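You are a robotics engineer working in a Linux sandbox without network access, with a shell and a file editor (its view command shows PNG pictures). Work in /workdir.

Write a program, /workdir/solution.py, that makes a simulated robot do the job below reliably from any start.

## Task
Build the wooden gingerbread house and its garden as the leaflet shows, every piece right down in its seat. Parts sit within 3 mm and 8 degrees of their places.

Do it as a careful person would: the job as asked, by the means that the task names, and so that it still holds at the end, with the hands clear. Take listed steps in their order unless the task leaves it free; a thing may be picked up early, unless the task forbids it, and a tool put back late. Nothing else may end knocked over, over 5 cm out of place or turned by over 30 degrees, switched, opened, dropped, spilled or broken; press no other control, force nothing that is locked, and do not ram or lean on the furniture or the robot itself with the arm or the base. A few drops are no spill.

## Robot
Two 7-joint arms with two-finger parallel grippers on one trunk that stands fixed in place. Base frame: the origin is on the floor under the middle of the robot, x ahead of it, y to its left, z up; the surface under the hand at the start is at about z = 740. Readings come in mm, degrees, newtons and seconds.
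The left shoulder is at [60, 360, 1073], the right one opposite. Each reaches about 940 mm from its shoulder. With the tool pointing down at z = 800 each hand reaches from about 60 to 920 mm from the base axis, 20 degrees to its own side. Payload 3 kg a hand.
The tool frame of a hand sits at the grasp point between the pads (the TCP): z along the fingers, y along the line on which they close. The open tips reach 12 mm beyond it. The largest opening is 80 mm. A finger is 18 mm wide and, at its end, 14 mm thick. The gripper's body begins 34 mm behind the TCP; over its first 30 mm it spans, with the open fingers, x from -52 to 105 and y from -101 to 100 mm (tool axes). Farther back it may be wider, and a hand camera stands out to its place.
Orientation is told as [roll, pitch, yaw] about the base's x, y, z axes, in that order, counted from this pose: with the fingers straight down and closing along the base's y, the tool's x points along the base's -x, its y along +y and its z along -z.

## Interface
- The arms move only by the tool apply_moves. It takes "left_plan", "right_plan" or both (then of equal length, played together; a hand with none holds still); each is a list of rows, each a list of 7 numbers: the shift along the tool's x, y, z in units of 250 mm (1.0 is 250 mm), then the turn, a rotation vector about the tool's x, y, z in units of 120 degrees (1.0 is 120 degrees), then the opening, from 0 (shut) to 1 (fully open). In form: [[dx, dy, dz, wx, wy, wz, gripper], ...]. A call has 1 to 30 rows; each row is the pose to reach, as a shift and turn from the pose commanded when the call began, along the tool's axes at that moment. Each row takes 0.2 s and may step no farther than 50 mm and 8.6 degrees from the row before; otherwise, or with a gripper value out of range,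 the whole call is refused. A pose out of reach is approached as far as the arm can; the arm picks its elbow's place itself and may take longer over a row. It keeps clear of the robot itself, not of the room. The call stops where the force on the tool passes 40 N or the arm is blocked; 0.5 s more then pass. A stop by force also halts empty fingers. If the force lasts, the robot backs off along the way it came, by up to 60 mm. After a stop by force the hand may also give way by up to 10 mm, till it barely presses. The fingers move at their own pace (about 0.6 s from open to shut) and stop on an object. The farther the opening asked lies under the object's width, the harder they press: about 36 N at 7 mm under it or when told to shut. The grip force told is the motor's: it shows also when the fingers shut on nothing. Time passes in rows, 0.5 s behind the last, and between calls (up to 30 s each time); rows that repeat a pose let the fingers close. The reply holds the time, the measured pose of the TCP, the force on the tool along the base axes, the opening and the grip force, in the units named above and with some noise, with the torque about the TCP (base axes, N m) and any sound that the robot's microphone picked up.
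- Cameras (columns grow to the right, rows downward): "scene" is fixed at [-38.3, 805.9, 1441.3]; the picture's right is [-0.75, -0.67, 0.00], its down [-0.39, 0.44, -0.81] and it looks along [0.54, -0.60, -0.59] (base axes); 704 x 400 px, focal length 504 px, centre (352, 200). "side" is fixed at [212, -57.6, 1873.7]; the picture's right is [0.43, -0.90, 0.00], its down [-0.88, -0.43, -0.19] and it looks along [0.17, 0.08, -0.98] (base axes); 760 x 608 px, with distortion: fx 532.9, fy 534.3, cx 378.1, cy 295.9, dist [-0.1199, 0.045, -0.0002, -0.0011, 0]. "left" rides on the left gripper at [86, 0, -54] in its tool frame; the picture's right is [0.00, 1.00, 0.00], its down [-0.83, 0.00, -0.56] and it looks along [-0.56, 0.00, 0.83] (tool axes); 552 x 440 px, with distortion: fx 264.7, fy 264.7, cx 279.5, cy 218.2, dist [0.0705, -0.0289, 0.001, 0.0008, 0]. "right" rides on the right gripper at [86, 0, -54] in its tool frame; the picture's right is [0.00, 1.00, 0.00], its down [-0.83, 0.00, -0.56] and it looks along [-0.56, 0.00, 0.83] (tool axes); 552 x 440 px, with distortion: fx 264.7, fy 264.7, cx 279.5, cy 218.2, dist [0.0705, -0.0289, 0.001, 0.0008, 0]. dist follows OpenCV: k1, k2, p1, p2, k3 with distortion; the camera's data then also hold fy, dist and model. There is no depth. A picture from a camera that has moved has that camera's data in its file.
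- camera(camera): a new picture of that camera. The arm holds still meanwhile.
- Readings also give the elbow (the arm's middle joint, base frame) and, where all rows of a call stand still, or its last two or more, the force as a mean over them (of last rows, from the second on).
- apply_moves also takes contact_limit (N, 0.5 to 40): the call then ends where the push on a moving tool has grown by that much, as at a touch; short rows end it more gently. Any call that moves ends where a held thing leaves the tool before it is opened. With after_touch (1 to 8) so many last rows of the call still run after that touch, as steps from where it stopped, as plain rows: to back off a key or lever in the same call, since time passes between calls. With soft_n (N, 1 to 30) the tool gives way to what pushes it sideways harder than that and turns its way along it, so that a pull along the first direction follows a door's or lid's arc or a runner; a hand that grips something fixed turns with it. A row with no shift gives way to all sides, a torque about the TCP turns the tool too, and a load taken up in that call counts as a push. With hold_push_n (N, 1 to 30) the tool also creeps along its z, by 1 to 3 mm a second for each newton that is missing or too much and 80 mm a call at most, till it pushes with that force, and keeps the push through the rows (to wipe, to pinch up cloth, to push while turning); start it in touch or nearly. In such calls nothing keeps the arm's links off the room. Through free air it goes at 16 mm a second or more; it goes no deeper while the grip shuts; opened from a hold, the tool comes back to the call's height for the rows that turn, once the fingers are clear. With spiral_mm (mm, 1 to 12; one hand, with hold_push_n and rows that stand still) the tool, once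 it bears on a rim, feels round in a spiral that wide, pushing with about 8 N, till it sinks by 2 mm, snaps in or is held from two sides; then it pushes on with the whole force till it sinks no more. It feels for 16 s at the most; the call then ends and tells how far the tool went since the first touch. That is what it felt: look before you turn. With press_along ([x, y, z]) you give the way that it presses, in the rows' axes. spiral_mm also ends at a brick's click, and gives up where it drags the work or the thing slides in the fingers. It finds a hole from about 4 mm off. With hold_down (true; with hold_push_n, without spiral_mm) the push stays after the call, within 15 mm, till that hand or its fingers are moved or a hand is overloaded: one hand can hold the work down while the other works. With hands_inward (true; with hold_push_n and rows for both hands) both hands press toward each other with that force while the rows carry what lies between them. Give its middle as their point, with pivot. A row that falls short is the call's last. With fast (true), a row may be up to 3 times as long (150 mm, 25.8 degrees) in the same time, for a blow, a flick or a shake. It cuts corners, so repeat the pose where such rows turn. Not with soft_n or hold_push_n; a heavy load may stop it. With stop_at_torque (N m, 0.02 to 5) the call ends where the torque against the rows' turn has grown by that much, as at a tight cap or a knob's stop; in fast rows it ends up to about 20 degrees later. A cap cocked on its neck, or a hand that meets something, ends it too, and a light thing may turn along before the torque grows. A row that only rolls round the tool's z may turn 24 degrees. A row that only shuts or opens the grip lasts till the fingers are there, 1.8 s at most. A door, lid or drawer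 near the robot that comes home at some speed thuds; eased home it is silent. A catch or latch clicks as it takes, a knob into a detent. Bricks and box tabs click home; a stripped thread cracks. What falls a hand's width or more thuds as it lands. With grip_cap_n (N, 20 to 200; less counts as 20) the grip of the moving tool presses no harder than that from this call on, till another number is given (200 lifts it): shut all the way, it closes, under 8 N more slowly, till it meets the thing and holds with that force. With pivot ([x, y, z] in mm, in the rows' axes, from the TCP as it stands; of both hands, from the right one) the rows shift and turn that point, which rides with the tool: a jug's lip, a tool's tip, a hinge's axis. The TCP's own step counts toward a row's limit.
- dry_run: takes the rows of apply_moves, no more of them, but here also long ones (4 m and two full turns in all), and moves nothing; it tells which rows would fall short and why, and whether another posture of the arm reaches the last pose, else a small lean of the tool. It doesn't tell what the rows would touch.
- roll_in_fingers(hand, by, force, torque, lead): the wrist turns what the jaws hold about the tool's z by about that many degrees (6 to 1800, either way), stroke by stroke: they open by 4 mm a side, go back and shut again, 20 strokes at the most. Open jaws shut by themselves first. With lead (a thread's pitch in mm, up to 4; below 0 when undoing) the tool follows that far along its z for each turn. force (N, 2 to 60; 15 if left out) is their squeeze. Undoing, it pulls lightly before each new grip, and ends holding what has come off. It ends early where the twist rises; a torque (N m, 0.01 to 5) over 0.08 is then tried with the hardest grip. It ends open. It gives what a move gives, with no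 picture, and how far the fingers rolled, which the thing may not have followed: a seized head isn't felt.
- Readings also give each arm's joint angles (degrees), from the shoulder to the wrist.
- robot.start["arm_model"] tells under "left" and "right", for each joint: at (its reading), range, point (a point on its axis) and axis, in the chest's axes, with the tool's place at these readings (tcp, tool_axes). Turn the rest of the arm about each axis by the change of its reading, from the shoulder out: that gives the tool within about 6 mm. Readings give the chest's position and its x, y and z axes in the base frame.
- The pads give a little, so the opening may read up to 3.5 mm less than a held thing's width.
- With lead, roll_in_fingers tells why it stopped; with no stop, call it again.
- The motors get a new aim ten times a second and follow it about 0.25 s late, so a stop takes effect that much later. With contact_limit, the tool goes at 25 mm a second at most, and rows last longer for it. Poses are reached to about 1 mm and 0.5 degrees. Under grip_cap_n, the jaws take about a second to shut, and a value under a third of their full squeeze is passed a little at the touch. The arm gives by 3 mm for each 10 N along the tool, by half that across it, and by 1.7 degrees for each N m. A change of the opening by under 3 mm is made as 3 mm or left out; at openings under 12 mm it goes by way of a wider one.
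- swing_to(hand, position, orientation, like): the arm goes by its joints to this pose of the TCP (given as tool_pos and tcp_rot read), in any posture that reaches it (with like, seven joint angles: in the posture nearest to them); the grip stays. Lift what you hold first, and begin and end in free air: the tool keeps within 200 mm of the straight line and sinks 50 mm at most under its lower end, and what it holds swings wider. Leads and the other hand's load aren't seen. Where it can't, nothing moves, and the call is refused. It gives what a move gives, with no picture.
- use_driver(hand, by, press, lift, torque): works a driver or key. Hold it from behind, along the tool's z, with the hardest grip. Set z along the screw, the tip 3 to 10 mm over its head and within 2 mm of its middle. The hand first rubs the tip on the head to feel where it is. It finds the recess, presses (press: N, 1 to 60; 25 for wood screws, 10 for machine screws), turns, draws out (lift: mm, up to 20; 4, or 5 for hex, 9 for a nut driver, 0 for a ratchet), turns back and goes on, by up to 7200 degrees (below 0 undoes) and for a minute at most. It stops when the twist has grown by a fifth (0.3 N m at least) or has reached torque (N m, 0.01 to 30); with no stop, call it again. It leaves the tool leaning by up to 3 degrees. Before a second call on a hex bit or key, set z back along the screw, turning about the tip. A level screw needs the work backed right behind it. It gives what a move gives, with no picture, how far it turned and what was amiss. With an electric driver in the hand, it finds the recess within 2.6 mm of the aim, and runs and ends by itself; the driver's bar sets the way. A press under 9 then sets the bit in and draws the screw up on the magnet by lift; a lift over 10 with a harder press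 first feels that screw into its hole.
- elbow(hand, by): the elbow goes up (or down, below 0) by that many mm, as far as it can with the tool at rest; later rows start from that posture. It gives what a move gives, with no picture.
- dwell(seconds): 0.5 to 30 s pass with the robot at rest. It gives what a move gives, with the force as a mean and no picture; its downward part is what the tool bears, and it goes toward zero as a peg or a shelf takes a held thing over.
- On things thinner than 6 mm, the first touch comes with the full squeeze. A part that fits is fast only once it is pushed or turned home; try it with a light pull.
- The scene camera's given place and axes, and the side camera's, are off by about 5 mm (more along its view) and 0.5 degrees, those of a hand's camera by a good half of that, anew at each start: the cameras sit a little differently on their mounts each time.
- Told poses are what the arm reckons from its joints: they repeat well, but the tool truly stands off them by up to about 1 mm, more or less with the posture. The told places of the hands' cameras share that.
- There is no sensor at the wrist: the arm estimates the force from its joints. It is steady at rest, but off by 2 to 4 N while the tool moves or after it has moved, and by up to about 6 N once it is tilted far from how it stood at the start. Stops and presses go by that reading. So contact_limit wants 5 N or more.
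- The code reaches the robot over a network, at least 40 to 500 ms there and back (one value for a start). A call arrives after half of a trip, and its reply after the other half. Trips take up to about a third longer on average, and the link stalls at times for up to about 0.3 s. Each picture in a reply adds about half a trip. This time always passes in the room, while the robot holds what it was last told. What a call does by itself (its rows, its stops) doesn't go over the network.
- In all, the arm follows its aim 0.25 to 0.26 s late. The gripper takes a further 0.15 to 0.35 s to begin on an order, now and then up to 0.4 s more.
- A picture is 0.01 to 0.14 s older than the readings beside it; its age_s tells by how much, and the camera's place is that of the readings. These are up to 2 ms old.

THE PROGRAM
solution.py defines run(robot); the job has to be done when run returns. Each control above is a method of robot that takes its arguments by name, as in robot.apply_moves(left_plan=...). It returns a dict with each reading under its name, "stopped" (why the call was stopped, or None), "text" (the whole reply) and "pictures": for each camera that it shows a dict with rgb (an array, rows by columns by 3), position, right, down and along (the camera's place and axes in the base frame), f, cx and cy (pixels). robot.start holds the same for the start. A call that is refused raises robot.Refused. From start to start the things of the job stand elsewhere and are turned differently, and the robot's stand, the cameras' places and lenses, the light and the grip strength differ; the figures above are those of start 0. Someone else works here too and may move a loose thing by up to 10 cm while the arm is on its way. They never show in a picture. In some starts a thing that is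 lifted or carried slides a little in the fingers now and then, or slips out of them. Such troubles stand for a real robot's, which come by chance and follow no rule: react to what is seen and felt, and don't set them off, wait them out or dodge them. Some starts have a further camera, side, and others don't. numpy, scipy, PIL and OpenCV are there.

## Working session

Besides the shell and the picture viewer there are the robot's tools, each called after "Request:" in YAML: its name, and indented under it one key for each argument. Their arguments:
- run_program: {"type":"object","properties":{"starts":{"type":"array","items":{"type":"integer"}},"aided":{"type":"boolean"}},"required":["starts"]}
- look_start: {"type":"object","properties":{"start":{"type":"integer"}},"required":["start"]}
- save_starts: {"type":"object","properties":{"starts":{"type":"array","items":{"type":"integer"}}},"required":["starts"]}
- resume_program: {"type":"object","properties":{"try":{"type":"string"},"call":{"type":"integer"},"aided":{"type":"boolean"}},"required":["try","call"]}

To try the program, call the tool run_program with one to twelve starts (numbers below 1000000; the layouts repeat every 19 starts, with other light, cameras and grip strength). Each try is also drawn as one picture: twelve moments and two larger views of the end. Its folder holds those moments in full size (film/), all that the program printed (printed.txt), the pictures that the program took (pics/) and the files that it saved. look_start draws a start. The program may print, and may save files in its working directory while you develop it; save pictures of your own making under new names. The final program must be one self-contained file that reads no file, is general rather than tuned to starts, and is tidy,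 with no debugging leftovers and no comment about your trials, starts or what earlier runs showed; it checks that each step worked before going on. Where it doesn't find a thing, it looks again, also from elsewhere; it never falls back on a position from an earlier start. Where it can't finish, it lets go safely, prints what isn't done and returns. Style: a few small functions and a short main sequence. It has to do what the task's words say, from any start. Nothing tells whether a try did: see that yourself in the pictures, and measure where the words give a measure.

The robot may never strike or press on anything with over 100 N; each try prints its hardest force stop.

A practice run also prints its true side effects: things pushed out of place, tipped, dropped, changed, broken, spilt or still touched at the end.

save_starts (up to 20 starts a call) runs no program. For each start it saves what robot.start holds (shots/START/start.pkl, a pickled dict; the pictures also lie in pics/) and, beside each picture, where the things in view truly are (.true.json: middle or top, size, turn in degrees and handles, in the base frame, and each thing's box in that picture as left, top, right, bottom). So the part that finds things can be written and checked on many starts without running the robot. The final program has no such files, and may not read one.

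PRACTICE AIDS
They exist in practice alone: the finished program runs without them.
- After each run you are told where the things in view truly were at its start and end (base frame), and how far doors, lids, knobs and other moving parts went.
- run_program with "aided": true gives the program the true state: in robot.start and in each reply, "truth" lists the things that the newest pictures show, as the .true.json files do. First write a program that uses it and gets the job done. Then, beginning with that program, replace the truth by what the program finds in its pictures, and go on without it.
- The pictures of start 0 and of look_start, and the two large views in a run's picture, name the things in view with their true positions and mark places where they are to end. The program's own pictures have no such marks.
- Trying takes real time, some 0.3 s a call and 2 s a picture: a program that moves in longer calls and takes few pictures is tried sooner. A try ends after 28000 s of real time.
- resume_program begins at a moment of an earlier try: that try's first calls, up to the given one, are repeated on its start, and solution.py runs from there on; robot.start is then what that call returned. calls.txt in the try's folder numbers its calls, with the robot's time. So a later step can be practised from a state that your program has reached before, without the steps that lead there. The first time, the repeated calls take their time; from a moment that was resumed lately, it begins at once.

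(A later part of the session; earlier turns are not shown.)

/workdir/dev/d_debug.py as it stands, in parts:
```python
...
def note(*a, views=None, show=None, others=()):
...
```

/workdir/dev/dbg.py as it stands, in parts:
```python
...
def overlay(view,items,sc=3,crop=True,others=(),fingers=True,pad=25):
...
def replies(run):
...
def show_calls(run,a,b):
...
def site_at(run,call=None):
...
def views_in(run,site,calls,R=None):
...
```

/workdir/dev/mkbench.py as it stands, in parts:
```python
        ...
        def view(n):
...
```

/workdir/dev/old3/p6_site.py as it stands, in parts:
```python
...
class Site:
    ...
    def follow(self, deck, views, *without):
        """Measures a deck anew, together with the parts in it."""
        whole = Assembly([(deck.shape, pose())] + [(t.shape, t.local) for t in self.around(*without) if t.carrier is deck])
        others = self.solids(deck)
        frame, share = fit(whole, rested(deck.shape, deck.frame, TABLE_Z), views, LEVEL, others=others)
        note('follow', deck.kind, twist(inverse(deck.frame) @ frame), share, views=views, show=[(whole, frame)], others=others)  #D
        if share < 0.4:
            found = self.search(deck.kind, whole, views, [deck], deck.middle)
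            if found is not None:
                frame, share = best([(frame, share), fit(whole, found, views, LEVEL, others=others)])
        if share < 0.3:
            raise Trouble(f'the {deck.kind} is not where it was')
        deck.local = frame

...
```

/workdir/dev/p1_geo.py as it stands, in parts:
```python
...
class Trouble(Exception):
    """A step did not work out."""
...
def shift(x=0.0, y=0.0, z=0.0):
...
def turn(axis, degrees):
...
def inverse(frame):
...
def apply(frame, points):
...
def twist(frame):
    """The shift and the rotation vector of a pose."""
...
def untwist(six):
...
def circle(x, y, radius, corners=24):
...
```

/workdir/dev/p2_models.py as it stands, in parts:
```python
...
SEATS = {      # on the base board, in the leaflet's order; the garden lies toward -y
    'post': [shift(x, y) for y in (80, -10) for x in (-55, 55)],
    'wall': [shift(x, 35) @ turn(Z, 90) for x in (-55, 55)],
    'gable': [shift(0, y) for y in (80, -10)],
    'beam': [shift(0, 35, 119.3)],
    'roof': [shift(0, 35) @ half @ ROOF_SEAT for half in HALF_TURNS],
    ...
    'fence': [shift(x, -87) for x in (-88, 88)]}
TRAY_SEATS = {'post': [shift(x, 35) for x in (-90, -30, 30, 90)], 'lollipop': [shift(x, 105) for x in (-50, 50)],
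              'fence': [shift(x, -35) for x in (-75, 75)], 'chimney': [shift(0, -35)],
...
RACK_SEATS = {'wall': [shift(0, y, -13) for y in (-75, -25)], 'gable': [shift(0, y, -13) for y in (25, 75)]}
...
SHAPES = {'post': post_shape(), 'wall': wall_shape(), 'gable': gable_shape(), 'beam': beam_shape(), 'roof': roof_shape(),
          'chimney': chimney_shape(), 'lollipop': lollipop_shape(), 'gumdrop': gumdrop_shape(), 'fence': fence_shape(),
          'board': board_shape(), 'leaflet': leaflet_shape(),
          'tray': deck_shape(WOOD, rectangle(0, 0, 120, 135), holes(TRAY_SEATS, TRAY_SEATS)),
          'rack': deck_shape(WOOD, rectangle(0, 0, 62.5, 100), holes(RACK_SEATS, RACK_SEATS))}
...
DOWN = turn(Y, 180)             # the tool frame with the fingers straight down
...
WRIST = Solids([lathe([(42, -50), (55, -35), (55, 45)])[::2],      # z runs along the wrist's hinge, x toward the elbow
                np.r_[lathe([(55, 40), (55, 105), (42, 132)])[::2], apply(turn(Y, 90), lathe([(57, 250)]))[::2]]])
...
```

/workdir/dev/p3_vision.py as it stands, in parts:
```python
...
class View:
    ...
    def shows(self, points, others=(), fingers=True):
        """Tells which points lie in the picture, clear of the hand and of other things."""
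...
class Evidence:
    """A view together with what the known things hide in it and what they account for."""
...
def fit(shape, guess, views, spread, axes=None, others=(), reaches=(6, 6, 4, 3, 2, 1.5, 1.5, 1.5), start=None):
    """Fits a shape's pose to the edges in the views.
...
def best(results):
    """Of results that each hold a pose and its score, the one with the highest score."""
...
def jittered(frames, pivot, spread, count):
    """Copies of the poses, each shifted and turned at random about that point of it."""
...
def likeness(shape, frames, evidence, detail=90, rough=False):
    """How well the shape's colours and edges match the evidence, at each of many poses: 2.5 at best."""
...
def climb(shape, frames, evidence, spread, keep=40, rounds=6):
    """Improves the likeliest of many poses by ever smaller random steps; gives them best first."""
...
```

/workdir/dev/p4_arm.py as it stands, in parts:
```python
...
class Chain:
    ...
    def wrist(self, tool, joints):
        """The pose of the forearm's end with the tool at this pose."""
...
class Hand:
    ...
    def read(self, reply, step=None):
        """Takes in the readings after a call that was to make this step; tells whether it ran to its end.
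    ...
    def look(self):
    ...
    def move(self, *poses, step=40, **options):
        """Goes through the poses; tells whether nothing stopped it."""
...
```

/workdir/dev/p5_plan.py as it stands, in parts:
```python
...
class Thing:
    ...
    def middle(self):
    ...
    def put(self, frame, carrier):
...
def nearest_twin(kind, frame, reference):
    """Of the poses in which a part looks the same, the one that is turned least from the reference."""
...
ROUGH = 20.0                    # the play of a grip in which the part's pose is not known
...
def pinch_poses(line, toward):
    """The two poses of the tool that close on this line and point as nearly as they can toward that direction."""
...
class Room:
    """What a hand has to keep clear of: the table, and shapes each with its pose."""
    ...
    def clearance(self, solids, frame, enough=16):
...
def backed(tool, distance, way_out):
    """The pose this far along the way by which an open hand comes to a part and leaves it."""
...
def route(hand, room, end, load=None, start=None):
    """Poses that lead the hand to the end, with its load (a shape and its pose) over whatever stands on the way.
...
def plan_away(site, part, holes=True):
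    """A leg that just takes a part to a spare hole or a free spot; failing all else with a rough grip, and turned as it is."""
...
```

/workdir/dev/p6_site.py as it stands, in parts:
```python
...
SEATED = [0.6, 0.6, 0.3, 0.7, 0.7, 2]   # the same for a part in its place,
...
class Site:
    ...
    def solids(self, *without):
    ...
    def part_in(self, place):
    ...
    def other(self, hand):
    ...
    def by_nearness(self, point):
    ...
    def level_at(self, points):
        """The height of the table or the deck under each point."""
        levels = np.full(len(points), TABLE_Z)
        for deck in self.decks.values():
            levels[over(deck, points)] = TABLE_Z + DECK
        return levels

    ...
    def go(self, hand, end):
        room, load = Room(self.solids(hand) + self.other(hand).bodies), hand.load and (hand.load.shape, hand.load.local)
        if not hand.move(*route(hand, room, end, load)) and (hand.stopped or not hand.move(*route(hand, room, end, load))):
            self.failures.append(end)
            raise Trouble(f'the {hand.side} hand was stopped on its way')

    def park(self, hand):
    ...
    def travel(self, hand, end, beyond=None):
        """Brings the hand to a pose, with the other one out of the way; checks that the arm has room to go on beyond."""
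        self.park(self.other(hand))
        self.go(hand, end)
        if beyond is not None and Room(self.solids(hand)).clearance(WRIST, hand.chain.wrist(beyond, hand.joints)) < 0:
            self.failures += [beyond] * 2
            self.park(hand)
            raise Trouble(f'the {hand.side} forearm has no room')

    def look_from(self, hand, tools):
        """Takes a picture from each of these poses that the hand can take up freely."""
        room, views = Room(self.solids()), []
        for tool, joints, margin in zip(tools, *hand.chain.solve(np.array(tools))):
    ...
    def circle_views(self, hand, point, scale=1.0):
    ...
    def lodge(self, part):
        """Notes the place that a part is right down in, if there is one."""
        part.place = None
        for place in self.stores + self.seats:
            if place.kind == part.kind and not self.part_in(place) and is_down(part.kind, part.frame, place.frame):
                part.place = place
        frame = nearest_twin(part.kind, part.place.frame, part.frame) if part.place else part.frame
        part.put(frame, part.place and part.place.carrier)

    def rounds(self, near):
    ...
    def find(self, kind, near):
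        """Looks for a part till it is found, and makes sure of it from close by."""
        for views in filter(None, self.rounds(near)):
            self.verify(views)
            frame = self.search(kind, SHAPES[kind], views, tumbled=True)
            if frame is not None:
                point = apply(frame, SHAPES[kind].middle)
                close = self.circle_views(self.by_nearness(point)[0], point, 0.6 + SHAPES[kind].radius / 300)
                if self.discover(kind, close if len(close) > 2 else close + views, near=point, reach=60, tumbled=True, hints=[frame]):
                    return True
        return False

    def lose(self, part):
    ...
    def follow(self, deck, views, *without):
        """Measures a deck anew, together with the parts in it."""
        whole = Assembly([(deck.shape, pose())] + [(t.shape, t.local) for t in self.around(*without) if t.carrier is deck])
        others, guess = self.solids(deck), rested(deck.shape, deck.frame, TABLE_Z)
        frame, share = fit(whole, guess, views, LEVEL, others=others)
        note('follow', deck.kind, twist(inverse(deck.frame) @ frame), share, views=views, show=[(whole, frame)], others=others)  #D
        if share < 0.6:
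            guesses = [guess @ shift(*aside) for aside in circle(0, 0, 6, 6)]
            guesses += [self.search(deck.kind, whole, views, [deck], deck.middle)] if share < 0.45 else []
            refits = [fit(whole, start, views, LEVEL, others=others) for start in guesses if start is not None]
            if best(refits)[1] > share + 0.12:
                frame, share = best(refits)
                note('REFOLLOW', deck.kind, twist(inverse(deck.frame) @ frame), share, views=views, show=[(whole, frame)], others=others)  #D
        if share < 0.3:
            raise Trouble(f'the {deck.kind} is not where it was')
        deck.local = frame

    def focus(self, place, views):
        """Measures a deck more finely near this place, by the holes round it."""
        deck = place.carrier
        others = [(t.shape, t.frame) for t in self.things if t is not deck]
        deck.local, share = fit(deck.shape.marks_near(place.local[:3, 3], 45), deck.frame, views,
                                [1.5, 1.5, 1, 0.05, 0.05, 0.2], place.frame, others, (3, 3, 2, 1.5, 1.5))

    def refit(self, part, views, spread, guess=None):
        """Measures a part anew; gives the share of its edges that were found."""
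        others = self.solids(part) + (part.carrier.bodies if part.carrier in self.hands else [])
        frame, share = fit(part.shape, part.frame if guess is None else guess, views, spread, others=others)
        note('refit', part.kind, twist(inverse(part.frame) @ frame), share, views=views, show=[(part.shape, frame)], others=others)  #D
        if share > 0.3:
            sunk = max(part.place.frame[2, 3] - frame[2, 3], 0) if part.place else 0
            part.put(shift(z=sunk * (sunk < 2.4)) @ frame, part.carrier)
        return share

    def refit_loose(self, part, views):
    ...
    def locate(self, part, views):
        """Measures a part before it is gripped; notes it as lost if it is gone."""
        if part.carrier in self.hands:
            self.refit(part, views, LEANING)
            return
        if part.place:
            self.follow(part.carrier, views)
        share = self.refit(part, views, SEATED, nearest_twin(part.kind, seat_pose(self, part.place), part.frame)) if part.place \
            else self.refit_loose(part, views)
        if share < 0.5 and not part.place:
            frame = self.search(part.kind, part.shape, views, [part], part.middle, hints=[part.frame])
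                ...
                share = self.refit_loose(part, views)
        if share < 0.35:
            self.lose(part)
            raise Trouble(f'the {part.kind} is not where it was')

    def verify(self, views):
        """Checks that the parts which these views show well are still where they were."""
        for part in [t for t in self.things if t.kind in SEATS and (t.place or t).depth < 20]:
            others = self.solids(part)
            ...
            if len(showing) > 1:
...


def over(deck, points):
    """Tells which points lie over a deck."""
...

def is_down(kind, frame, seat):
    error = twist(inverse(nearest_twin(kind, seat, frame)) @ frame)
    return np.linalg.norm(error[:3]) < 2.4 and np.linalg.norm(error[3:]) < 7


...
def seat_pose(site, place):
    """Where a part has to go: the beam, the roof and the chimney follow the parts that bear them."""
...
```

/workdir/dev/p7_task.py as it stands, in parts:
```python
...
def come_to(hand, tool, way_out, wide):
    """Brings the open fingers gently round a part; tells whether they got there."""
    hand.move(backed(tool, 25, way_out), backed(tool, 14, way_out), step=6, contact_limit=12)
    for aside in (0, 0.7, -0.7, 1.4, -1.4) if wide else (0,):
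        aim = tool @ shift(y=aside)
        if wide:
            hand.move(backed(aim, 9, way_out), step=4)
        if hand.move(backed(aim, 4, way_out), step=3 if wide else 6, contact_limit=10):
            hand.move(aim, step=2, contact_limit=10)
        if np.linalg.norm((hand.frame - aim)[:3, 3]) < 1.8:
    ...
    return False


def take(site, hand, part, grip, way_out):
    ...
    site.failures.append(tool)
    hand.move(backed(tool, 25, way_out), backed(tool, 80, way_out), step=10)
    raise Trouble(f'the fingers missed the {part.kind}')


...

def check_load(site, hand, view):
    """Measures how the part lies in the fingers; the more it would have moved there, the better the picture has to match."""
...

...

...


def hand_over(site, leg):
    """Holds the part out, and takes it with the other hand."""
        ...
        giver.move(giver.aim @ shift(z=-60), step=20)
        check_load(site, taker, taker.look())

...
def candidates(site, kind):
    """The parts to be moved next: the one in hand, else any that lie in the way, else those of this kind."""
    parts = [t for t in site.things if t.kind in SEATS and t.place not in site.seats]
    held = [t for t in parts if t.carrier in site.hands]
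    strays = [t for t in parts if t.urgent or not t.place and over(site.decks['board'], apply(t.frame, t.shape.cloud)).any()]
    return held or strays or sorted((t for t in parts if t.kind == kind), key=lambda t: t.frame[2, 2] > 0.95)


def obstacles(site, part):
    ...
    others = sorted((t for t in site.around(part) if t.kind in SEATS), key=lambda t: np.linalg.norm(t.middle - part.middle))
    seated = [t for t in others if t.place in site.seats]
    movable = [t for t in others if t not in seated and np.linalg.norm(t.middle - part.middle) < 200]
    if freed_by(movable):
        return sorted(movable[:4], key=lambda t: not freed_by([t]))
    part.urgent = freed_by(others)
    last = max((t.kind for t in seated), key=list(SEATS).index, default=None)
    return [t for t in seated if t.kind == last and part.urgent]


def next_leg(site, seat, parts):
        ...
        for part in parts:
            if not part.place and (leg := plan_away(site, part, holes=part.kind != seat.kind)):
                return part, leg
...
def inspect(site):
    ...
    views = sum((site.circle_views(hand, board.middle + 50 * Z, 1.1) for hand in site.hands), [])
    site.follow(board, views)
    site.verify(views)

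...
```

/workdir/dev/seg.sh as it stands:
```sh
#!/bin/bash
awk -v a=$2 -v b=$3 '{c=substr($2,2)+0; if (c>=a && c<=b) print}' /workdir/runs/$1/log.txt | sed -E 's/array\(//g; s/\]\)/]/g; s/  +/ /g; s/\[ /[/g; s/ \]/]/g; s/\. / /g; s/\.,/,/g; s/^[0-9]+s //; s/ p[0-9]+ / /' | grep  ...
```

```bash
cd /workdir/dev; cat > t58.py <<'E'
from t57 import *
run='019_start7'; site=site_at(run,280); R=replies(run); v=views_in(run,site,[293],R)[0]
sh=SHAPES['wall']; local=inverse(untwist(np.array([-0.3,-0.07,80.8,0.22,0.12,179.86]))@inverse(DOWN)); ev=[Evidence(v)]
for a in range(-70,71,5):
    g=v.tool@turn(Y,a)@local; f,s=fit(sh,g,[v],[2,.15,2,.25,4,.25],v.tool,(),(6,5,4,3,2,1.5,1.5))
    print(a,twist(inverse(v.tool)@f@inverse(local))[[0,2,4]].round(1),round(s,2),likeness(sh,np.array([g,f]),ev,200).round(2))
E
OMP_NUM_THREADS=1 python t58.py; ./seg.sh 019_start7 425 552 'follow' 150
```

```text
-70 [  0.2   0.  -70. ] 0.4 [0.62 0.63]
-65 [  0.4  -0.1 -64.8] 0.39 [0.64 0.62]
-60 [  0.3  -0.3 -59.7] 0.38 [0.65 0.64]
-55 [  0.3  -0.3 -54.7] 0.37 [0.65 0.64]
-50 [  0.5  -0.3 -49.6] 0.41 [0.66 0.65]
-45 [  0.5  -0.4 -44.6] 0.38 [0.66 0.67]
-40 [  0.5  -0.3 -39.6] 0.4 [0.66 0.65]
-35 [  0.3  -0.5 -35.4] 0.38 [0.73 0.66]
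-30 [  0.4  -0.5 -30.1] 0.38 [0.78 0.8 ]
-25 [  0.3  -0.5 -24.6] 0.39 [0.83 0.85]
-20 [  1.1  -0.1 -19.3] 0.43 [0.84 0.84]
-15 [  0.9  -0.2 -14.3] 0.44 [0.86 0.86]
-10 [ 0.7 -0.5 -9.2] 0.45 [0.87 0.85]
-5 [ 0.5 -1.  -4.9] 0.45 [0.87 0.84]
0 [ 1.2 -1.3  1.8] 0.46 [0.86 0.84]
5 [ 1.1 -1.3  7.9] 0.47 [0.87 0.82]
10 [ 1.2 -2.1 12.7] 0.49 [0.88 0.85]
15 [ 1.3 -1.3 16.7] 0.5 [0.91 0.87]
20 [ 1.3 -0.2 21.1] 0.48 [0.89 0.84]
25 [ 1.1 -0.3 26.8] 0.54 [0.9  0.84]
30 [ 0.1 -1.  31.2] 0.6 [0.97 0.92]
35 [-0.6 -0.6 39.1] 0.68 [1.02 1.09]
40 [-0.8 -0.1 45.7] 0.76 [1.08 1.1 ]
45 [-0.5  0.6 46.4] 0.74 [1.06 1.1 ]
50 [-0.1  1.3 46.8] 0.73 [0.97 1.07]
55 [ 0.1  1.8 47.4] 0.74 [0.85 1.06]
60 [ 0.3  0.7 57.9] 0.45 [0.73 0.84]
65 [-0.3  1.1 63.1] 0.47 [0.63 0.74]
70 [ 0.2 -1.  69.5] 0.52 [0.55 0.52]
c426 search gable [([641, 241, 762.], 0.01, 1.19), ([641, 241, 762.], 0.0, 1.18), ([641, 241, 762.], 0.0, 1.18), ([641, 241, 762.], 0.01, 1.12)] #162
c427 LEG gable left 13.4 22 2 [67.74 9.69 78.43 -2.22 -108.75 -113.3] hand 
c430 refit gable [-1.06 -0.01 0.52 0.7 -0.08 -0.04] 0.89 #163
c432 refit gable [-0.23 -0 -0.12 -0.01 -0.01 0.01] 0.78 #164
c432 refit gable [0.21 0.07 0.05 -0.04 0.04 0.05] 0.85 #165
c436 gripped gable 17.5 [-0.38 -0.42 -0.59 0.16 -0.11 0.07] 
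c439 load gable [-6.21 -0.51 -2.31 -0.43 15.62 -7.88] 0.7 MOVED 0.23 #166
c440 LEG gable left 9.8 22 2 [73.42 7.76 78 -11.26 -120.92 -124.19] hand 
c440 PRACTICE DROP gable 17 [635.5, 75.5, 918.0] 
c441 stop apply_moves the held thing left the tool [1.0, 2.4, -1.9] 
c441 TROUBLE the gable slipped out of the fingers 
c451 refit post [-0.15 -1.27 -0.14 -0.46 -0.02 -1.4] 0.86 #167
c451 refit post [-0.86 0.08 0.14 -0.33 0.22 1.14] 0.87 #168
c451 refit post [-0.25 0.27 0.02 0.09 -0.14 -0.56] 0.83 #169
c451 refit post [0.14 -0.77 -0.19 -0.13 -0.27 -0.23] 0.86 #170
c451 refit chimney [-0.29 -0.18 -0.38 0 0 -0.14] 0.83 #171
c451 search gable [([705, 112, 759.], -0.26, 1.14), ([705, 112, 759.], -0.26, 1.07), ([705, 112, 759.], -0.26, 1.07), ([705, 112, 757.], -0.27, 0.68)]
c461 search gable [([704, 111, 760.], -0.25, 1.18), ([704, 112, 759.], -0.27, 1.16), ([704, 111, 760.], -0.25, 1.11), ([704, 111, 760.], -0.25, 1.11)]
c462 LEG gable left 11.7 22 2 [66.65 12.09 78.77 6.58 -102.95 -110.] spot 
c465 refit gable [-0.8 -1.82 0.34 -0.38 -0.14 -0.61] 0.85 #174
c467 refit gable [-0.13 -0.41 0.09 -0.3 0.38 -0.29] 0.77 #175
c467 refit gable [0.09 0.08 -0.01 0.31 -0.3 0.15] 0.8 #176
c471 gripped gable 0.0 [0.12 0.17 0.22 0.07 -0.21 -0.09] 
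c473 TROUBLE the fingers missed the gable 
c475 LEG gable left 0.0 6 0.25 [0 0 108 0 -0 0.] hole 
c478 refit gable [1.79 -0.17 -0.2 0.03 -0.53 -0.1] 0.79 #178
c480 refit gable [-0.24 0.72 -0.45 0.46 0.22 0.06] 0.83 #180
c480 refit gable [-0.15 -1.24 -0.46 -0.56 0.1 -0.24] 0.8 #182
c484 gripped gable 5.9 [0.33 -0.71 0.57 -0.26 -0.12 0.06] 
c488 load gable [-0.16 -0.04 0.15 -0.06 -0.13 -0.14] 0.93 still 0.93 #183
c490 load gable [-0.14 -0.07 0.12 -0.1 -0.16 -0.15] 0.93 still 0.93 #185
c495 pushed gable True [-0.35 0.62 -0.43 -0 -0.2 -0.15] 
c499 refit gable [-0.04 -0.19 -1.16 0.06 0.15 -0.06] 0.86 #188
c499 left gable 0.86 1 [-0.04 -0.19 -0 0.06 0.15 -0.06] 
c500 LEG gable left 22.1 22 2 [-69.49 11.73 77.87 -87.26 -5 -22.2] hand 
c503 refit gable [-0.77 0.2 -0.15 -0.3 0.41 -0.03] 0.09 #189
c503 search gable [([710, 120, 743.], 0.0, 0.0), ([703, 125, 743.], 0.0, 0.0), ([703, 121, 743.], 0.0, 0.0), ([694, 137, 743.], 0.0, 0.0)] #190
c503 TROUBLE the gable is not where it was 
c514 refit post [0.36 -1.66 -0.33 0.59 0.14 -0.22] 0.83 #191
c514 refit post [-1.02 0.37 0.43 0.5 -0.91 -0.67] 0.86 #192
c514 refit post [-2.15 -0.65 -0.05 0.01 -0.01 0.15] 0.83 #193
c514 refit post [0.15 -0.91 0.07 1.01 0.23 -0.27] 0.85 #194
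c514 refit gable [0 0.03 -0.26 -0.06 -0.01 0.06] 0.86 #195
c514 refit chimney [0.38 -0.06 0.62 0.01 -0.02 -0.94] 0.76 #196
c514 search gable [([719, 124, 757.], -0.2, 1.2), ([719, 124, 756.], -0.21, 1.1), ([719, 124, 754.], -0.26, 0.72), ([719, 125, 754.], -0.25, 0.71)] #1
c524 search gable [([718, 124, 756.], -0.2, 1.23), ([718, 124, 756.], -0.19, 1.23), ([718, 124, 756.], -0.19, 1.15), ([718, 124, 756.], -0.19, 1.15)] 
c525 LEG post left 1.9 20 0.25 [0 0 59 0 -25 0.] goal 
c528 refit post [0.44 -0.07 -0.28 -0.08 -0.36 -0.52] 0.89 #199
c530 refit post [0.07 -0.19 0.02 0.1 0.45 0.28] 0.87 #200
c530 refit post [-0.45 0.1 0.3 -0.07 -0.51 -0.01] 0.88 #201
c534 gripped post 19.9 [-0.48 -0.62 0.39 -0.05 -0.08 -0.18] 
c538 TROUBLE the left hand was stopped on its way 
c540 LEG post left 0.7 20 0.25 [0.59 0 58.85 0 -25.08 -0.] goal 
c542 TROUBLE the left hand was stopped on its way 
c544 LEG post left 0.7 20 0.25 [0.59 0 58.85 0 -25.08 -0.] goal 
c547 load post [-7.96 0.06 -14.73 0.25 -0.04 -0.07] 0.63 MOVED 0.5 #202
c548 stop apply_moves stopped in row 3 (left hand): the force on the tool passed its limit at 46 N (the readings are from after the stop); the command
c549 load post [-1.71 0.02 -3.72 0.06 -0.08 0.] 0.85 MOVED 0.77 #204
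c550 LEG post left 8.6 20 0.25 [-0.36 0.02 38.04 0.32 -24.95 0.] goal 
c552 stop apply_moves stopped in row 6 (left hand): the force on the tool passed its limit at 41 N (the readings are from after the stop); the command
c552 TROUBLE the left hand was stopped on its way 
```

```bash
cd /workdir/dev; OMP_NUM_THREADS=1 python -c "
from dbg import *
show_calls('019_start7',432,438); show_calls('019_start7',467,473)"; python ovs.py 019_start7 164 166 173 175 189 198
```

```text
432 camera left 0 {'camera': 'left'} t None None None F None w None None 
433 apply_moves left 4 {'contact_limit': 12} t 848.5 [622.0, 175.0, 784.9] [0.1, 15.1, 103.8] F [0.6, 1.8, 0.5] w 29.7 0.0 
434 apply_moves left 2 {'contact_limit': 10} t 849.5 [621.6, 174.5, 774.1] [0.6, 15.4, 103.9] F [0.5, 0.9, -0.7] w 29.7 0.0 
435 apply_moves left 2 {'contact_limit': 10} t 850.5 [622.3, 175.6, 771.2] [0.6, 15.4, 103.9] F [2.7, 0.1, 0.6] w 29.7 0.1 
436 apply_moves left 2 {} t 851.9 [622.2, 175.4, 771.3] [0.1, 15.1, 103.8] F [0.7, 1.8, 0.0] w 17.5 20.1 
437 apply_moves left 2 {'contact_limit': 20} t 852.9 [621.9, 175.1, 776.8] [0.2, 15.1, 103.8] F [0.4, 0.3, 0.2] w 17.1 20.3 
438 apply_moves left 5 {} t 854.5 [621.6, 175.3, 822.6] [0.2, 15.2, 103.8] F [0.0, -0.6, -3.0] w 16.1 19.6 
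467 camera left 0 {'camera': 'left'} t None None None F None w None None 
468 apply_moves left 4 {'contact_limit': 12} t 928.9 [644.2, 132.0, 778.8] [-15.6, 28.5, 11.4] F [-0.3, 0.9, 1.0] w 30.4 0.0 
469 apply_moves left 2 {'contact_limit': 10} t 929.9 [640.7, 128.4, 770.1] [-15.6, 28.4, 11.4] F [0.3, 0.1, 0.6] w 30.4 0.1 
470 apply_moves left 2 {'contact_limit': 10} t 930.9 [639.3, 128.4, 767.8] [-15.4, 28.2, 11.9] F [0.3, 4.6, 1.3] w 30.1 0.1 
471 apply_moves left 2 {} t 932.3 [638.9, 127.6, 766.7] [-15.4, 28.2, 11.9] F [0.1, 0.6, 0.5] w 0.0 15.6 
472 apply_moves left 2 {} t 933.9 [639.1, 127.7, 767.2] [-15.5, 28.2, 11.9] F [-0.3, 1.1, 2.4] w 30.1 0.1 
473 apply_moves left 9 {} t 936.3 [649.4, 135.8, 843.1] [-15.4, 28.1, 11.9] F [-0.4, 1.6, -0.2] w 30.1 0.1 
```

View /tmp/m.png

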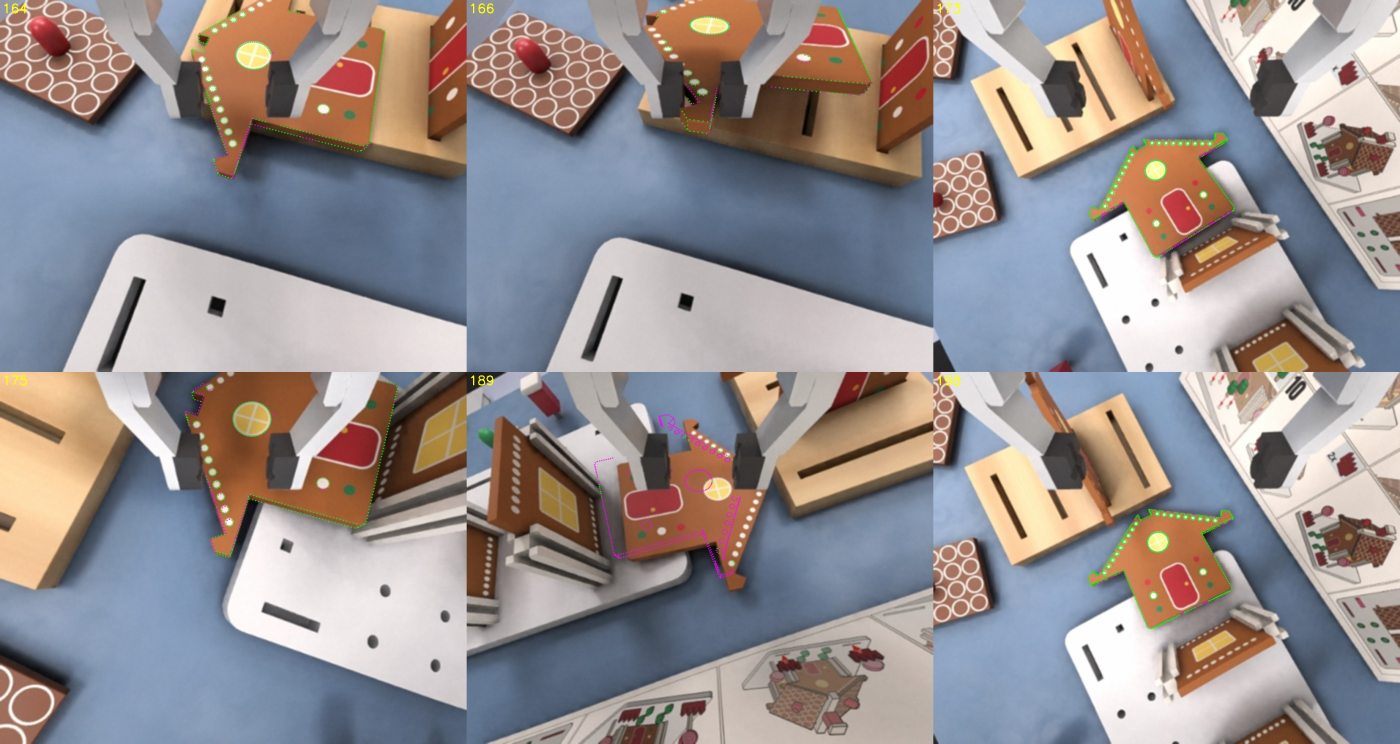

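```bash
cd /workdir/dev; ./seg.sh 019_start8 345 440 'follow|load|refit (post|gum|loll|fence|chim)' 190 | cut -c1-190
```

```text
c346 PRACTICE DROP roof 16 [642.1, 22.7, 962.9] 
c347 stop apply_moves the held thing left the tool [1.0, 1.1, -1.6] 
c347 TROUBLE the roof slipped out of the fingers 
c349 search roof [([628, 125, 806.], -0.29, 0.31), ([625, 140, 827.], 0.29, 0.22), ([628, 125, 804.], -0.29, 0.12), ([636, 191, 756.], 1.0, 0.0)] #144
c349 search roof [([633, 173, 755.], -0.89, 0.4), ([802, -162, 797.], -0.26, 0.32), ([634, 191, 756.], 1.0, 0.25), ([636, 192, 756.], 1.0, 0.0)] #145
c357 search roof [([635, 189, 761.], 0.97, 1.04), ([635, 189, 761.], 0.97, 1.04), ([635, 189, 761.], 0.97, 1.04), ([635, 189, 761.], 0.97, 1.04)] #146
c358 LEG roof left 2.8 18 2 [-1.94 -1.12 23.13 -4.49 16.74 29.77] goal 
c361 refit roof [-0.57 -0.23 -2.4 -0.28 0.15 0.14] 0.94 #147
c363 refit roof [-0.1 -0.25 -1.72 0.08 -0.14 -0.11] 0.92 #148
c363 refit roof [-0.59 0.03 -1.79 -0.16 0.11 0.01] 0.94 #149
c367 gripped roof 16.7 [-0.37 0.12 -0.2 0.36 0.06 0.18] 
c370 PRACTICE DROP roof 19 [654.2, 38.1, 963.1] 
c371 stop apply_moves the held thing left the tool [-0.5, 1.6, -1.2] 
c371 TROUBLE the roof slipped out of the fingers 
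c376 refit beam [-0.1 -0.41 0.04 0.36 -0.37 -0.61] 0.74 #151
c376 search roof [([637, 157, 756.], 1.0, 0.33), ([638, 157, 756.], 1.0, 0.33), ([637, 157, 756.], 1.0, 0.32), ([820, -159, 807.], 0.39, 0.32)] #152
c376 refit beam [0.01 -0.53 0.02 0.06 -0.03 -0.] 0.74 #153
c376 search roof [([808, -163, 810.], -0.11, 0.35), ([810, -165, 807.], -0.11, 0.34), ([640, 175, 756.], 1.0, 0.26), ([866, -202, 756.], -0.95, 0.0)] #154
c384 search roof [([794, -145, 755.], -0.89, -0.0), ([794, -157, 755.], -0.9, -0.0), ([818, -134, 755.], -0.89, -0.0), ([794, -157, 755.], -0.9, -0.0)] #155
c406 refit beam [0.39 -2.14 -0.41 -0.34 0.32 -0.03] 0.84 #156
c406 search roof [([640, 175, 766.], 0.97, 0.78), ([640, 175, 768.], 0.95, 0.59), ([640, 175, 765.], 0.96, 0.57), ([642, 167, 755.], -0.95, 0.45)] #157
c417 search roof [([640, 174, 765.], 0.97, 1.02), ([640, 174, 766.], 0.97, 1.01), ([640, 174, 765.], 0.97, 1.01), ([640, 174, 766.], 0.97, 0.98)] #158
c418 LEG beam left 0.0 14 0.25 [0 0 13 0 -0 90.] goal 
c422 refit beam [-0.01 0.21 -0.38 -0.57 -0.08 -0.04] 0.94 #159
c424 refit beam [-0.11 0.63 -0.13 0.21 -0.41 -0.04] 0.93 #160
c424 refit beam [-0.04 -0.05 -0.11 0.14 0.33 -0.03] 0.95 #161
c428 gripped beam 13.7 [0.66 0.11 -0.04 -0.2 0.06 -0.03] 
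c433 refit gable [0.24 0.52 -0.29 0.05 -0.04 0.06] 0.85 #164
c433 refit gable [0.65 -0.11 -0.18 -0.03 0.06 0.05] 0.75 #165
c435 refit gable [0.07 0.23 -0.14 0.16 -0.31 -0.27] 0.76 #168
c435 refit gable [0.09 -0.03 -0.12 -0.03 0.11 -0.05] 0.76 #169
c438 pushed beam False [0.01 1.13 7.47 0.55 0.11 0.29] 
c439 felt beam [0.11 0.62 -0.84 -0.35 -0.19 -0.01] 
```

```bash
cd /workdir/dev; mkdir -p old4; cp p*.py d_debug.py old4/; python - <<'E'
def edit(p,*pairs):
    s=open(p).read()
    for a,b in pairs:
        assert s.count(a)==1,(p,a,s.count(a)); s=s.replace(a,b)
    open(p,'w').write(s)
edit('p6_site.py',
('''            if place.kind == part.kind and not self.part_in(place) and is_down(part.kind, part.frame, place.frame):
                part.place = place
        frame = nearest_twin(part.kind, part.place.frame, part.frame) if part.place else part.frame
        part.put(frame, part.place and part.place.carrier)
''','''            if place.kind == part.kind and not self.part_in(place) and is_down(part.kind, part.frame, seat_pose(self, place)):
                part.place = place
        part.put(unsunk(part, part.frame), part.place and part.place.carrier)
'''),
('''            sunk = max(part.place.frame[2, 3] - frame[2, 3], 0) if part.place else 0
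            part.put(shift(z=sunk * (sunk < 2.4)) @ frame, part.carrier)
        return share
''','''            part.put(unsunk(part, frame), part.carrier)
        return share

    def refit_placed(self, part, views):
        """Measures a part that is down in a place, where it may lean as far as its play allows."""
        seat = nearest_twin(part.kind, seat_pose(self, part.place), part.frame)
        share = self.refit(part, views, SEATED, seat)
        if share < 0.65:
            leaning = [seat @ turn((*axis, 0), 1) for axis in np.r_[circle(0, 0, 1.7, 4), circle(0, 0, 3.4, 8)]]
            guess, better = best(fit(part.shape, guess, views, SEATED, others=self.solids(part)) for guess in leaning)
            if better > share + 0.1:
                return self.refit(part, views, SEATED, guess)
        return share
'''),
('''        share = self.refit(part, views, SEATED, nearest_twin(part.kind, seat_pose(self, part.place), part.frame)) if part.place \\
            else self.refit_loose(part, views)
''','''        share = self.refit_placed(part, views) if part.place else self.refit_loose(part, views)
'''),
('''        if share < 0.35:
            self.lose(part)''','''        if share < 0.4:
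            self.lose(part)'''),
('''                close = self.circle_views(self.by_nearness(point)[0], point, 0.6 + SHAPES[kind].radius / 300)
''','''                close = self.circle_views(self.by_nearness(point)[0], point, 0.6 + SHAPES[kind].radius / 300)
                self.follow_decks(close)
'''),
('''    def focus(self, place, views):''','''    def follow_decks(self, views):
        for deck in self.decks.values():
            if sum(view.shows(deck.middle[None], fingers=False)[0] for view in views) > 1:
                with contextlib.suppress(Trouble):
                    self.follow(deck, views)

    def focus(self, place, views):'''),
('''        for deck in self.decks.values():
            self.follow(deck, seen)
''','''        self.follow_decks(seen)
'''),
('''        """Checks that the parts which these views show well are still where they were."""
''','''        """Checks that the parts which these views show well are still where they were; notes the others as lost."""
        self.follow_decks(views)
'''),
('''                if share < 0.3:
                    self.lose(part)
                elif part.place and not is_down(part.kind, part.frame, seat_pose(self, part.place)):
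                    self.lodge(part)
''','''                if share < 0.3 or part.place and not is_down(part.kind, part.frame, seat_pose(self, part.place)):
                    self.lose(part)
'''),
('''def is_down(kind, frame, seat):
    error = twist(inverse(nearest_twin(kind, seat, frame)) @ frame)
    return np.linalg.norm(error[:3]) < 2.4 and np.linalg.norm(error[3:]) < 7
''','''def unsunk(part, frame):
    """This measured pose of a part, raised if it lies a little deeper than the part's place allows."""
    sunk = part.place.frame[2, 3] - frame[2, 3] if part.place else 0
    return shift(z=sunk * (0 < sunk < 2.4)) @ frame


def is_down(kind, frame, seat):
    """Tells whether a part is right down in a seat; pegs and grooves leave no room to be down and yet off to a side."""
    error = twist(inverse(nearest_twin(kind, seat, frame)) @ frame)
    aside = 1 if kind in ('beam', 'roof') else 0.5
    return np.linalg.norm(error[:3] * (aside, aside, 1)) < 2.4 and np.linalg.norm(error[3:]) < 7
'''),
('''        if not hand.move(*route(hand, room, end, load)) and (hand.stopped or not hand.move(*route(hand, room, end, load))):
            self.failures.append(end)
''','''        if not hand.move(*route(hand, room, end, load)) and (hand.stopped or not hand.move(*route(hand, room, end, load))):
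'''),
('''        self.park(self.other(hand))
        self.go(hand, end)
        if beyond is not None and Room(self.solids(hand)).clearance(WRIST, hand.chain.wrist(beyond, hand.joints)) < 0:
            self.failures += [beyond] * 2
            self.park(hand)
            raise Trouble(f'the {hand.side} forearm has no room')
''','''        self.park(self.other(hand))
        try:
            self.go(hand, end)
            if beyond is not None and Room(self.solids(hand)).clearance(WRIST, hand.chain.wrist(beyond, hand.joints)) < 0:
                self.park(hand)
                raise Trouble(f'the {hand.side} forearm has no room')
        except Trouble as trouble:
            self.failures += [beyond] * 2 * (beyond is not None and not isinstance(trouble, Slip))
            raise
'''))
edit('p7_task.py',
('''    hand.move(backed(tool, 25, way_out), backed(tool, 14, way_out), step=6, contact_limit=12)
    for aside''','''    if not hand.move(backed(tool, 25, way_out), backed(tool, 14, way_out), step=6, contact_limit=12):
        return False
    for aside'''),
('''        hand.move(backed(aim, 9, way_out), step=4)
    return False
''','''        hand.move(backed(hand.aim, 6, way_out), step=4)
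    return False
'''),
('''            hand.move(backed(aim, 9, way_out), step=4)
        if hand.move(backed(aim, 4''','''            hand.move(backed(aim, 9, way_out), step=4, contact_limit=10)
        if hand.move(backed(aim, 4'''),
('''    hand.move(backed(tool, 25, way_out), backed(tool, 80, way_out), step=10)
    raise Trouble(f'the fingers missed''','''    hand.move(backed(hand.aim, 25, way_out), backed(hand.aim, 80, way_out), step=10)
    raise Trouble(f'the fingers missed'''),
('''        check_load(site, taker, taker.look())''','''        check_load(site, taker, taker.look(), 1.5)'''),
('''    site.follow(board, views)
    site.verify(views)''','''    site.verify(views)'''),
('''    """The parts to be moved next: the one in hand, else any that lie in the way, else those of this kind."""
    parts = [t for t in site.things if t.kind in SEATS and t.place not in site.seats]
    held = [t for t in parts if t.carrier in site.hands]
    strays = [t for t in parts if t.urgent or not t.place and over(site.decks['board'], apply(t.frame, t.shape.cloud)).any()]
    return held or strays or sorted((t for t in parts if t.kind == kind), key=lambda t: t.frame[2, 2] > 0.95)
''','''    """The parts to be moved next: the one in hand, else any that are in the way, else those of this kind."""
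    parts = [t for t in site.things if t.kind in SEATS and t.place not in site.seats]
    held = [t for t in parts if t.carrier in site.hands]
    own = sorted((t for t in parts if t.kind == kind), key=lambda t: t.frame[2, 2] > 0.95)
    strays = [t for t in parts if t.urgent or not t.place and over(site.decks['board'], apply(t.frame, t.shape.cloud)).any()]
    later = [t for t in topmost(site) if own and ORDER.index(kind) < ORDER.index(t.kind) and ORDER.index(kind) < ORDER.index('roof')]
    return held or later or strays or own


def topmost(site):
    """The seated parts of the last step that has been done."""
    seated = [t for t in site.things if t.place in site.seats]
    return [t for t in seated if t.kind == max((t.kind for t in seated), key=ORDER.index)]
'''),
('''    seated = [t for t in others if t.place in site.seats]
    movable = [t for t in others if t not in seated and np.linalg.norm(t.middle - part.middle) < 200]
''','''    movable = [t for t in others if t.place not in site.seats and np.linalg.norm(t.middle - part.middle) < 200]
'''),
('''    last = max((t.kind for t in seated), key=list(SEATS).index, default=None)
    return [t for t in seated if t.kind == last and part.urgent]
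''','''    return [t for t in others if t in topmost(site) and part.urgent]
'''),
('''            if not part.place and (leg := plan_away(site, part, holes=part.kind != seat.kind)):''',
'''            if part.place not in site.stores and (leg := plan_away(site, part, holes=part.kind != seat.kind)):'''))
s=open('p7_task.py').read()
a,b=s.index('def check_load'),s.index('def hand_over')
s=s[:a]+'''def check_load(site, hand, view, doubt=0.3):
    """Measures how the part lies in the fingers; the more it would have moved there, the better the picture has to match."""
    part, others, play, before = hand.load, site.solids(hand.load), hand.grip.play, view.tool @ hand.hold
    axes = pinch_poses((view.tool[:3, 3], view.tool[:3, 1]), -Z)[0]
    sure, least = (0.85, 0.6) if part.kind in RACK_SEATS else (0.7, 0.36)       # a plate seen edge-on matches easily

    def slid(depth, along, reaches=(2, 2, 1.5, 1.5)):
        guess = shift(*depth * axes[:3, 2]) @ before
        return fit(part.shape, guess, [view], [doubt, 0.15, along, play, max(play, 1.3 * doubt), play], axes, others, reaches)

    def near(guess, spread, handicap, start=None):
        frame, share = fit(part.shape, guess, [view], spread, view.tool, others, (5, 4, 3, 2, 2, 1.5, 1.5), start)
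        return frame, share - handicap

    still, share = best([slid(0, doubt), slid(0, doubt, (5, 4, 3, 2, 1.5, 1.5))])
    results = [(still, share + 0.08)]
    results += [result for result in (slid(depth, 2) for depth in (-4, -1.5, 1.5, 4, 7, 10, 13, 16, 19))
                if np.linalg.norm((result[0] - still)[:3, 3]) > 1.5]
    if best(results)[1] < sure:
        shifted, turned = [5, 0.15, 5, play, play, play], [5, 0.15, 5, 2 * play, 7, 3 * play]
        starts = view.tool @ jittered(hand.hold[None], inverse(hand.hold)[:3, 3], turned, 2000)
        for start in [best(results)[0], *climb(part.shape, starts, [Evidence(view)], [0.7] * 6, 12, 4)[:4]]:
            results += [near(before, shifted, 0.06, start), near(before, turned, 0.11, start)]
        results += [near(view.tool @ turn(Y, side * angle) @ hand.hold, [2, 0.15, 2, play, 4, play], 0.11)
                    for angle in range(8, 65, 8) for side in (-1, 1)]
    frame, share = best(results)
    note('load', part.kind, twist(inverse(view.tool) @ frame @ inverse(hand.hold)), share, 'still' if frame is still else 'MOVED', results[0][1], views=[view], show=[(part.shape, frame)], others=others)  #D
    if share < least:
        hand.grip = dataclasses.replace(hand.grip, play=ROUGH)
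        return
    part.put(frame, hand)
    if frame is not still or max(play, doubt) > 1:
        hand.hold = part.local


'''+s[b:]
open('p7_task.py','w').write(s)
edit('p2_models.py',("TRAY_SEATS = {'post'","ORDER = list(SEATS)\nTRAY_SEATS = {'post'"))
E
cat > t59.py <<'E'
from t57 import *
import dbg
dbg.note=lambda *a,**k:print(*a)
run='019_start7'; site=site_at(run,280); R=replies(run)
local=inverse(untwist(np.array([-0.3,-0.07,80.8,0.22,0.12,179.86]))@inverse(DOWN))
for c,d in ((277,1.5),(282,.3),(293,.3),(296,.3),(302,.3)):
    h=site.hands[0]; part=[t for t in site.things if t.carrier is h][0]; hold=h.hold if c>277 else local; g=h.grip
    v=views_in(run,site,[c],R)[0]; h.bias=inverse(h.offset@h.reading)@v.tool; h.load=part; h.hold=hold; t=time.time(); dbg.check_load(site,h,v,d); print(c,time.time()-t,h.grip.play)
run='019_start6'; R=replies(run)
for c in (529,531):
    site=site_at(run,526); part=[t for t in site.things if t.kind=='gable' and t.place in site.stores][0]
    site.locate(part,views_in(run,site,[c],R)); print(twist(inverse(nearest_twin('gable',part.place.frame,part.frame))@part.frame))
E
OMP_NUM_THREADS=1 python t59.py
```

```text
load wall [-0.1   0.01 -0.76 -0.01  0.37 -0.02] 0.9541117 still 0.9541117
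277 0.10039520263671875 0.25
load wall [ 0.14  0.01 -0.09  0.04  0.07  0.  ] 0.9611747 still 0.9611747
282 0.09758806228637695 0.25
load wall [-0.75  0.06  0.07  0.17 45.5   0.06] 0.6426997 MOVED 0.53096896
293 0.5816836357116699 0.25
load wall [ 0.05 -0.01 -0.04 -0.03  0.05  0.  ] 0.87113523 still 0.87113523
296 0.07744097709655762 0.25
load wall [-0.04 -0.01  0.   -0.01 -0.11 -0.01] 0.89849085 still 0.89849085
302 0.08030104637145996 0.25
follow rack [-0.43  0.41  0.75 -0.07 -0.02  0.  ] 0.777516
refit gable [-0.13 -1.08 -0.01 -0.74  0.08  0.36] 0.37569106
refit gable [ 0.2   0.33 -0.18 -3.85 -0.48 -0.21] 0.7201229
[ 0.25 -0.09 -0.   -4.44 -0.38 -0.02]
follow rack [-0.14  0.58  0.76  0.07  0.03 -0.02] 0.74073774
refit gable [-0.19 -0.52 -0.01  0.16 -0.05  0.19] 0.44852033
refit gable [-0.22 -0.18  0.08 -2.76  2.83  2.19] 0.5421243
[-0.22 -0.05  0.08 -2.46  2.8   2.2 ]
```

```bash
cd /workdir/dev; cat > t60.py <<'E'
from t57 import *
run='019_start7'; site=site_at(run,280); R=replies(run); sh=SHAPES['wall']
local=inverse(untwist(np.array([-0.3,-0.07,80.8,0.22,0.12,179.86]))@inverse(DOWN)); ims=[]
for c in (277,282):
    v=views_in(run,site,[c],R)[0]; g=v.tool@local; ims.append(overlay(v,[(sh,g)],4,pad=14))
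    for reaches in ((2,2,1.5,1.5),(5,4,3,2,1.5,1.5),(8,6,5,4,3,2,1.5,1.5)):
        f,s=fit(sh,g,[v],[1.5,.15,1.5,.25,2,.25],v.tool,(),reaches); print(c,twist(inverse(g)@f),s)
    ims.append(overlay(v,[(sh,f)],4,pad=14))
H=max(i.shape[0] for i in ims); cv2.imwrite('/tmp/m.png',np.hstack([np.pad(i,((0,H-i.shape[0]),(0,4),(0,0))) for i in ims]))
E
OMP_NUM_THREADS=1 python t60.py
```

```text
277 [ 0.31 -0.02  0.72 -0.01 -0.34  0.02] 0.8680488
277 [ 0.42 -0.02  0.76 -0.01 -0.37  0.02] 0.8794821
277 [ 0.65 -0.02  0.85 -0.   -0.43  0.02] 0.87402695
282 [ 1.77  0.    0.82  0.02 -0.95 -0.01] 0.89297235
282 [ 1.79  0.02  1.29  0.04 -0.74 -0.03] 0.90064126
282 [ 1.79  0.01  1.29  0.04 -0.74 -0.02] 0.900695
```

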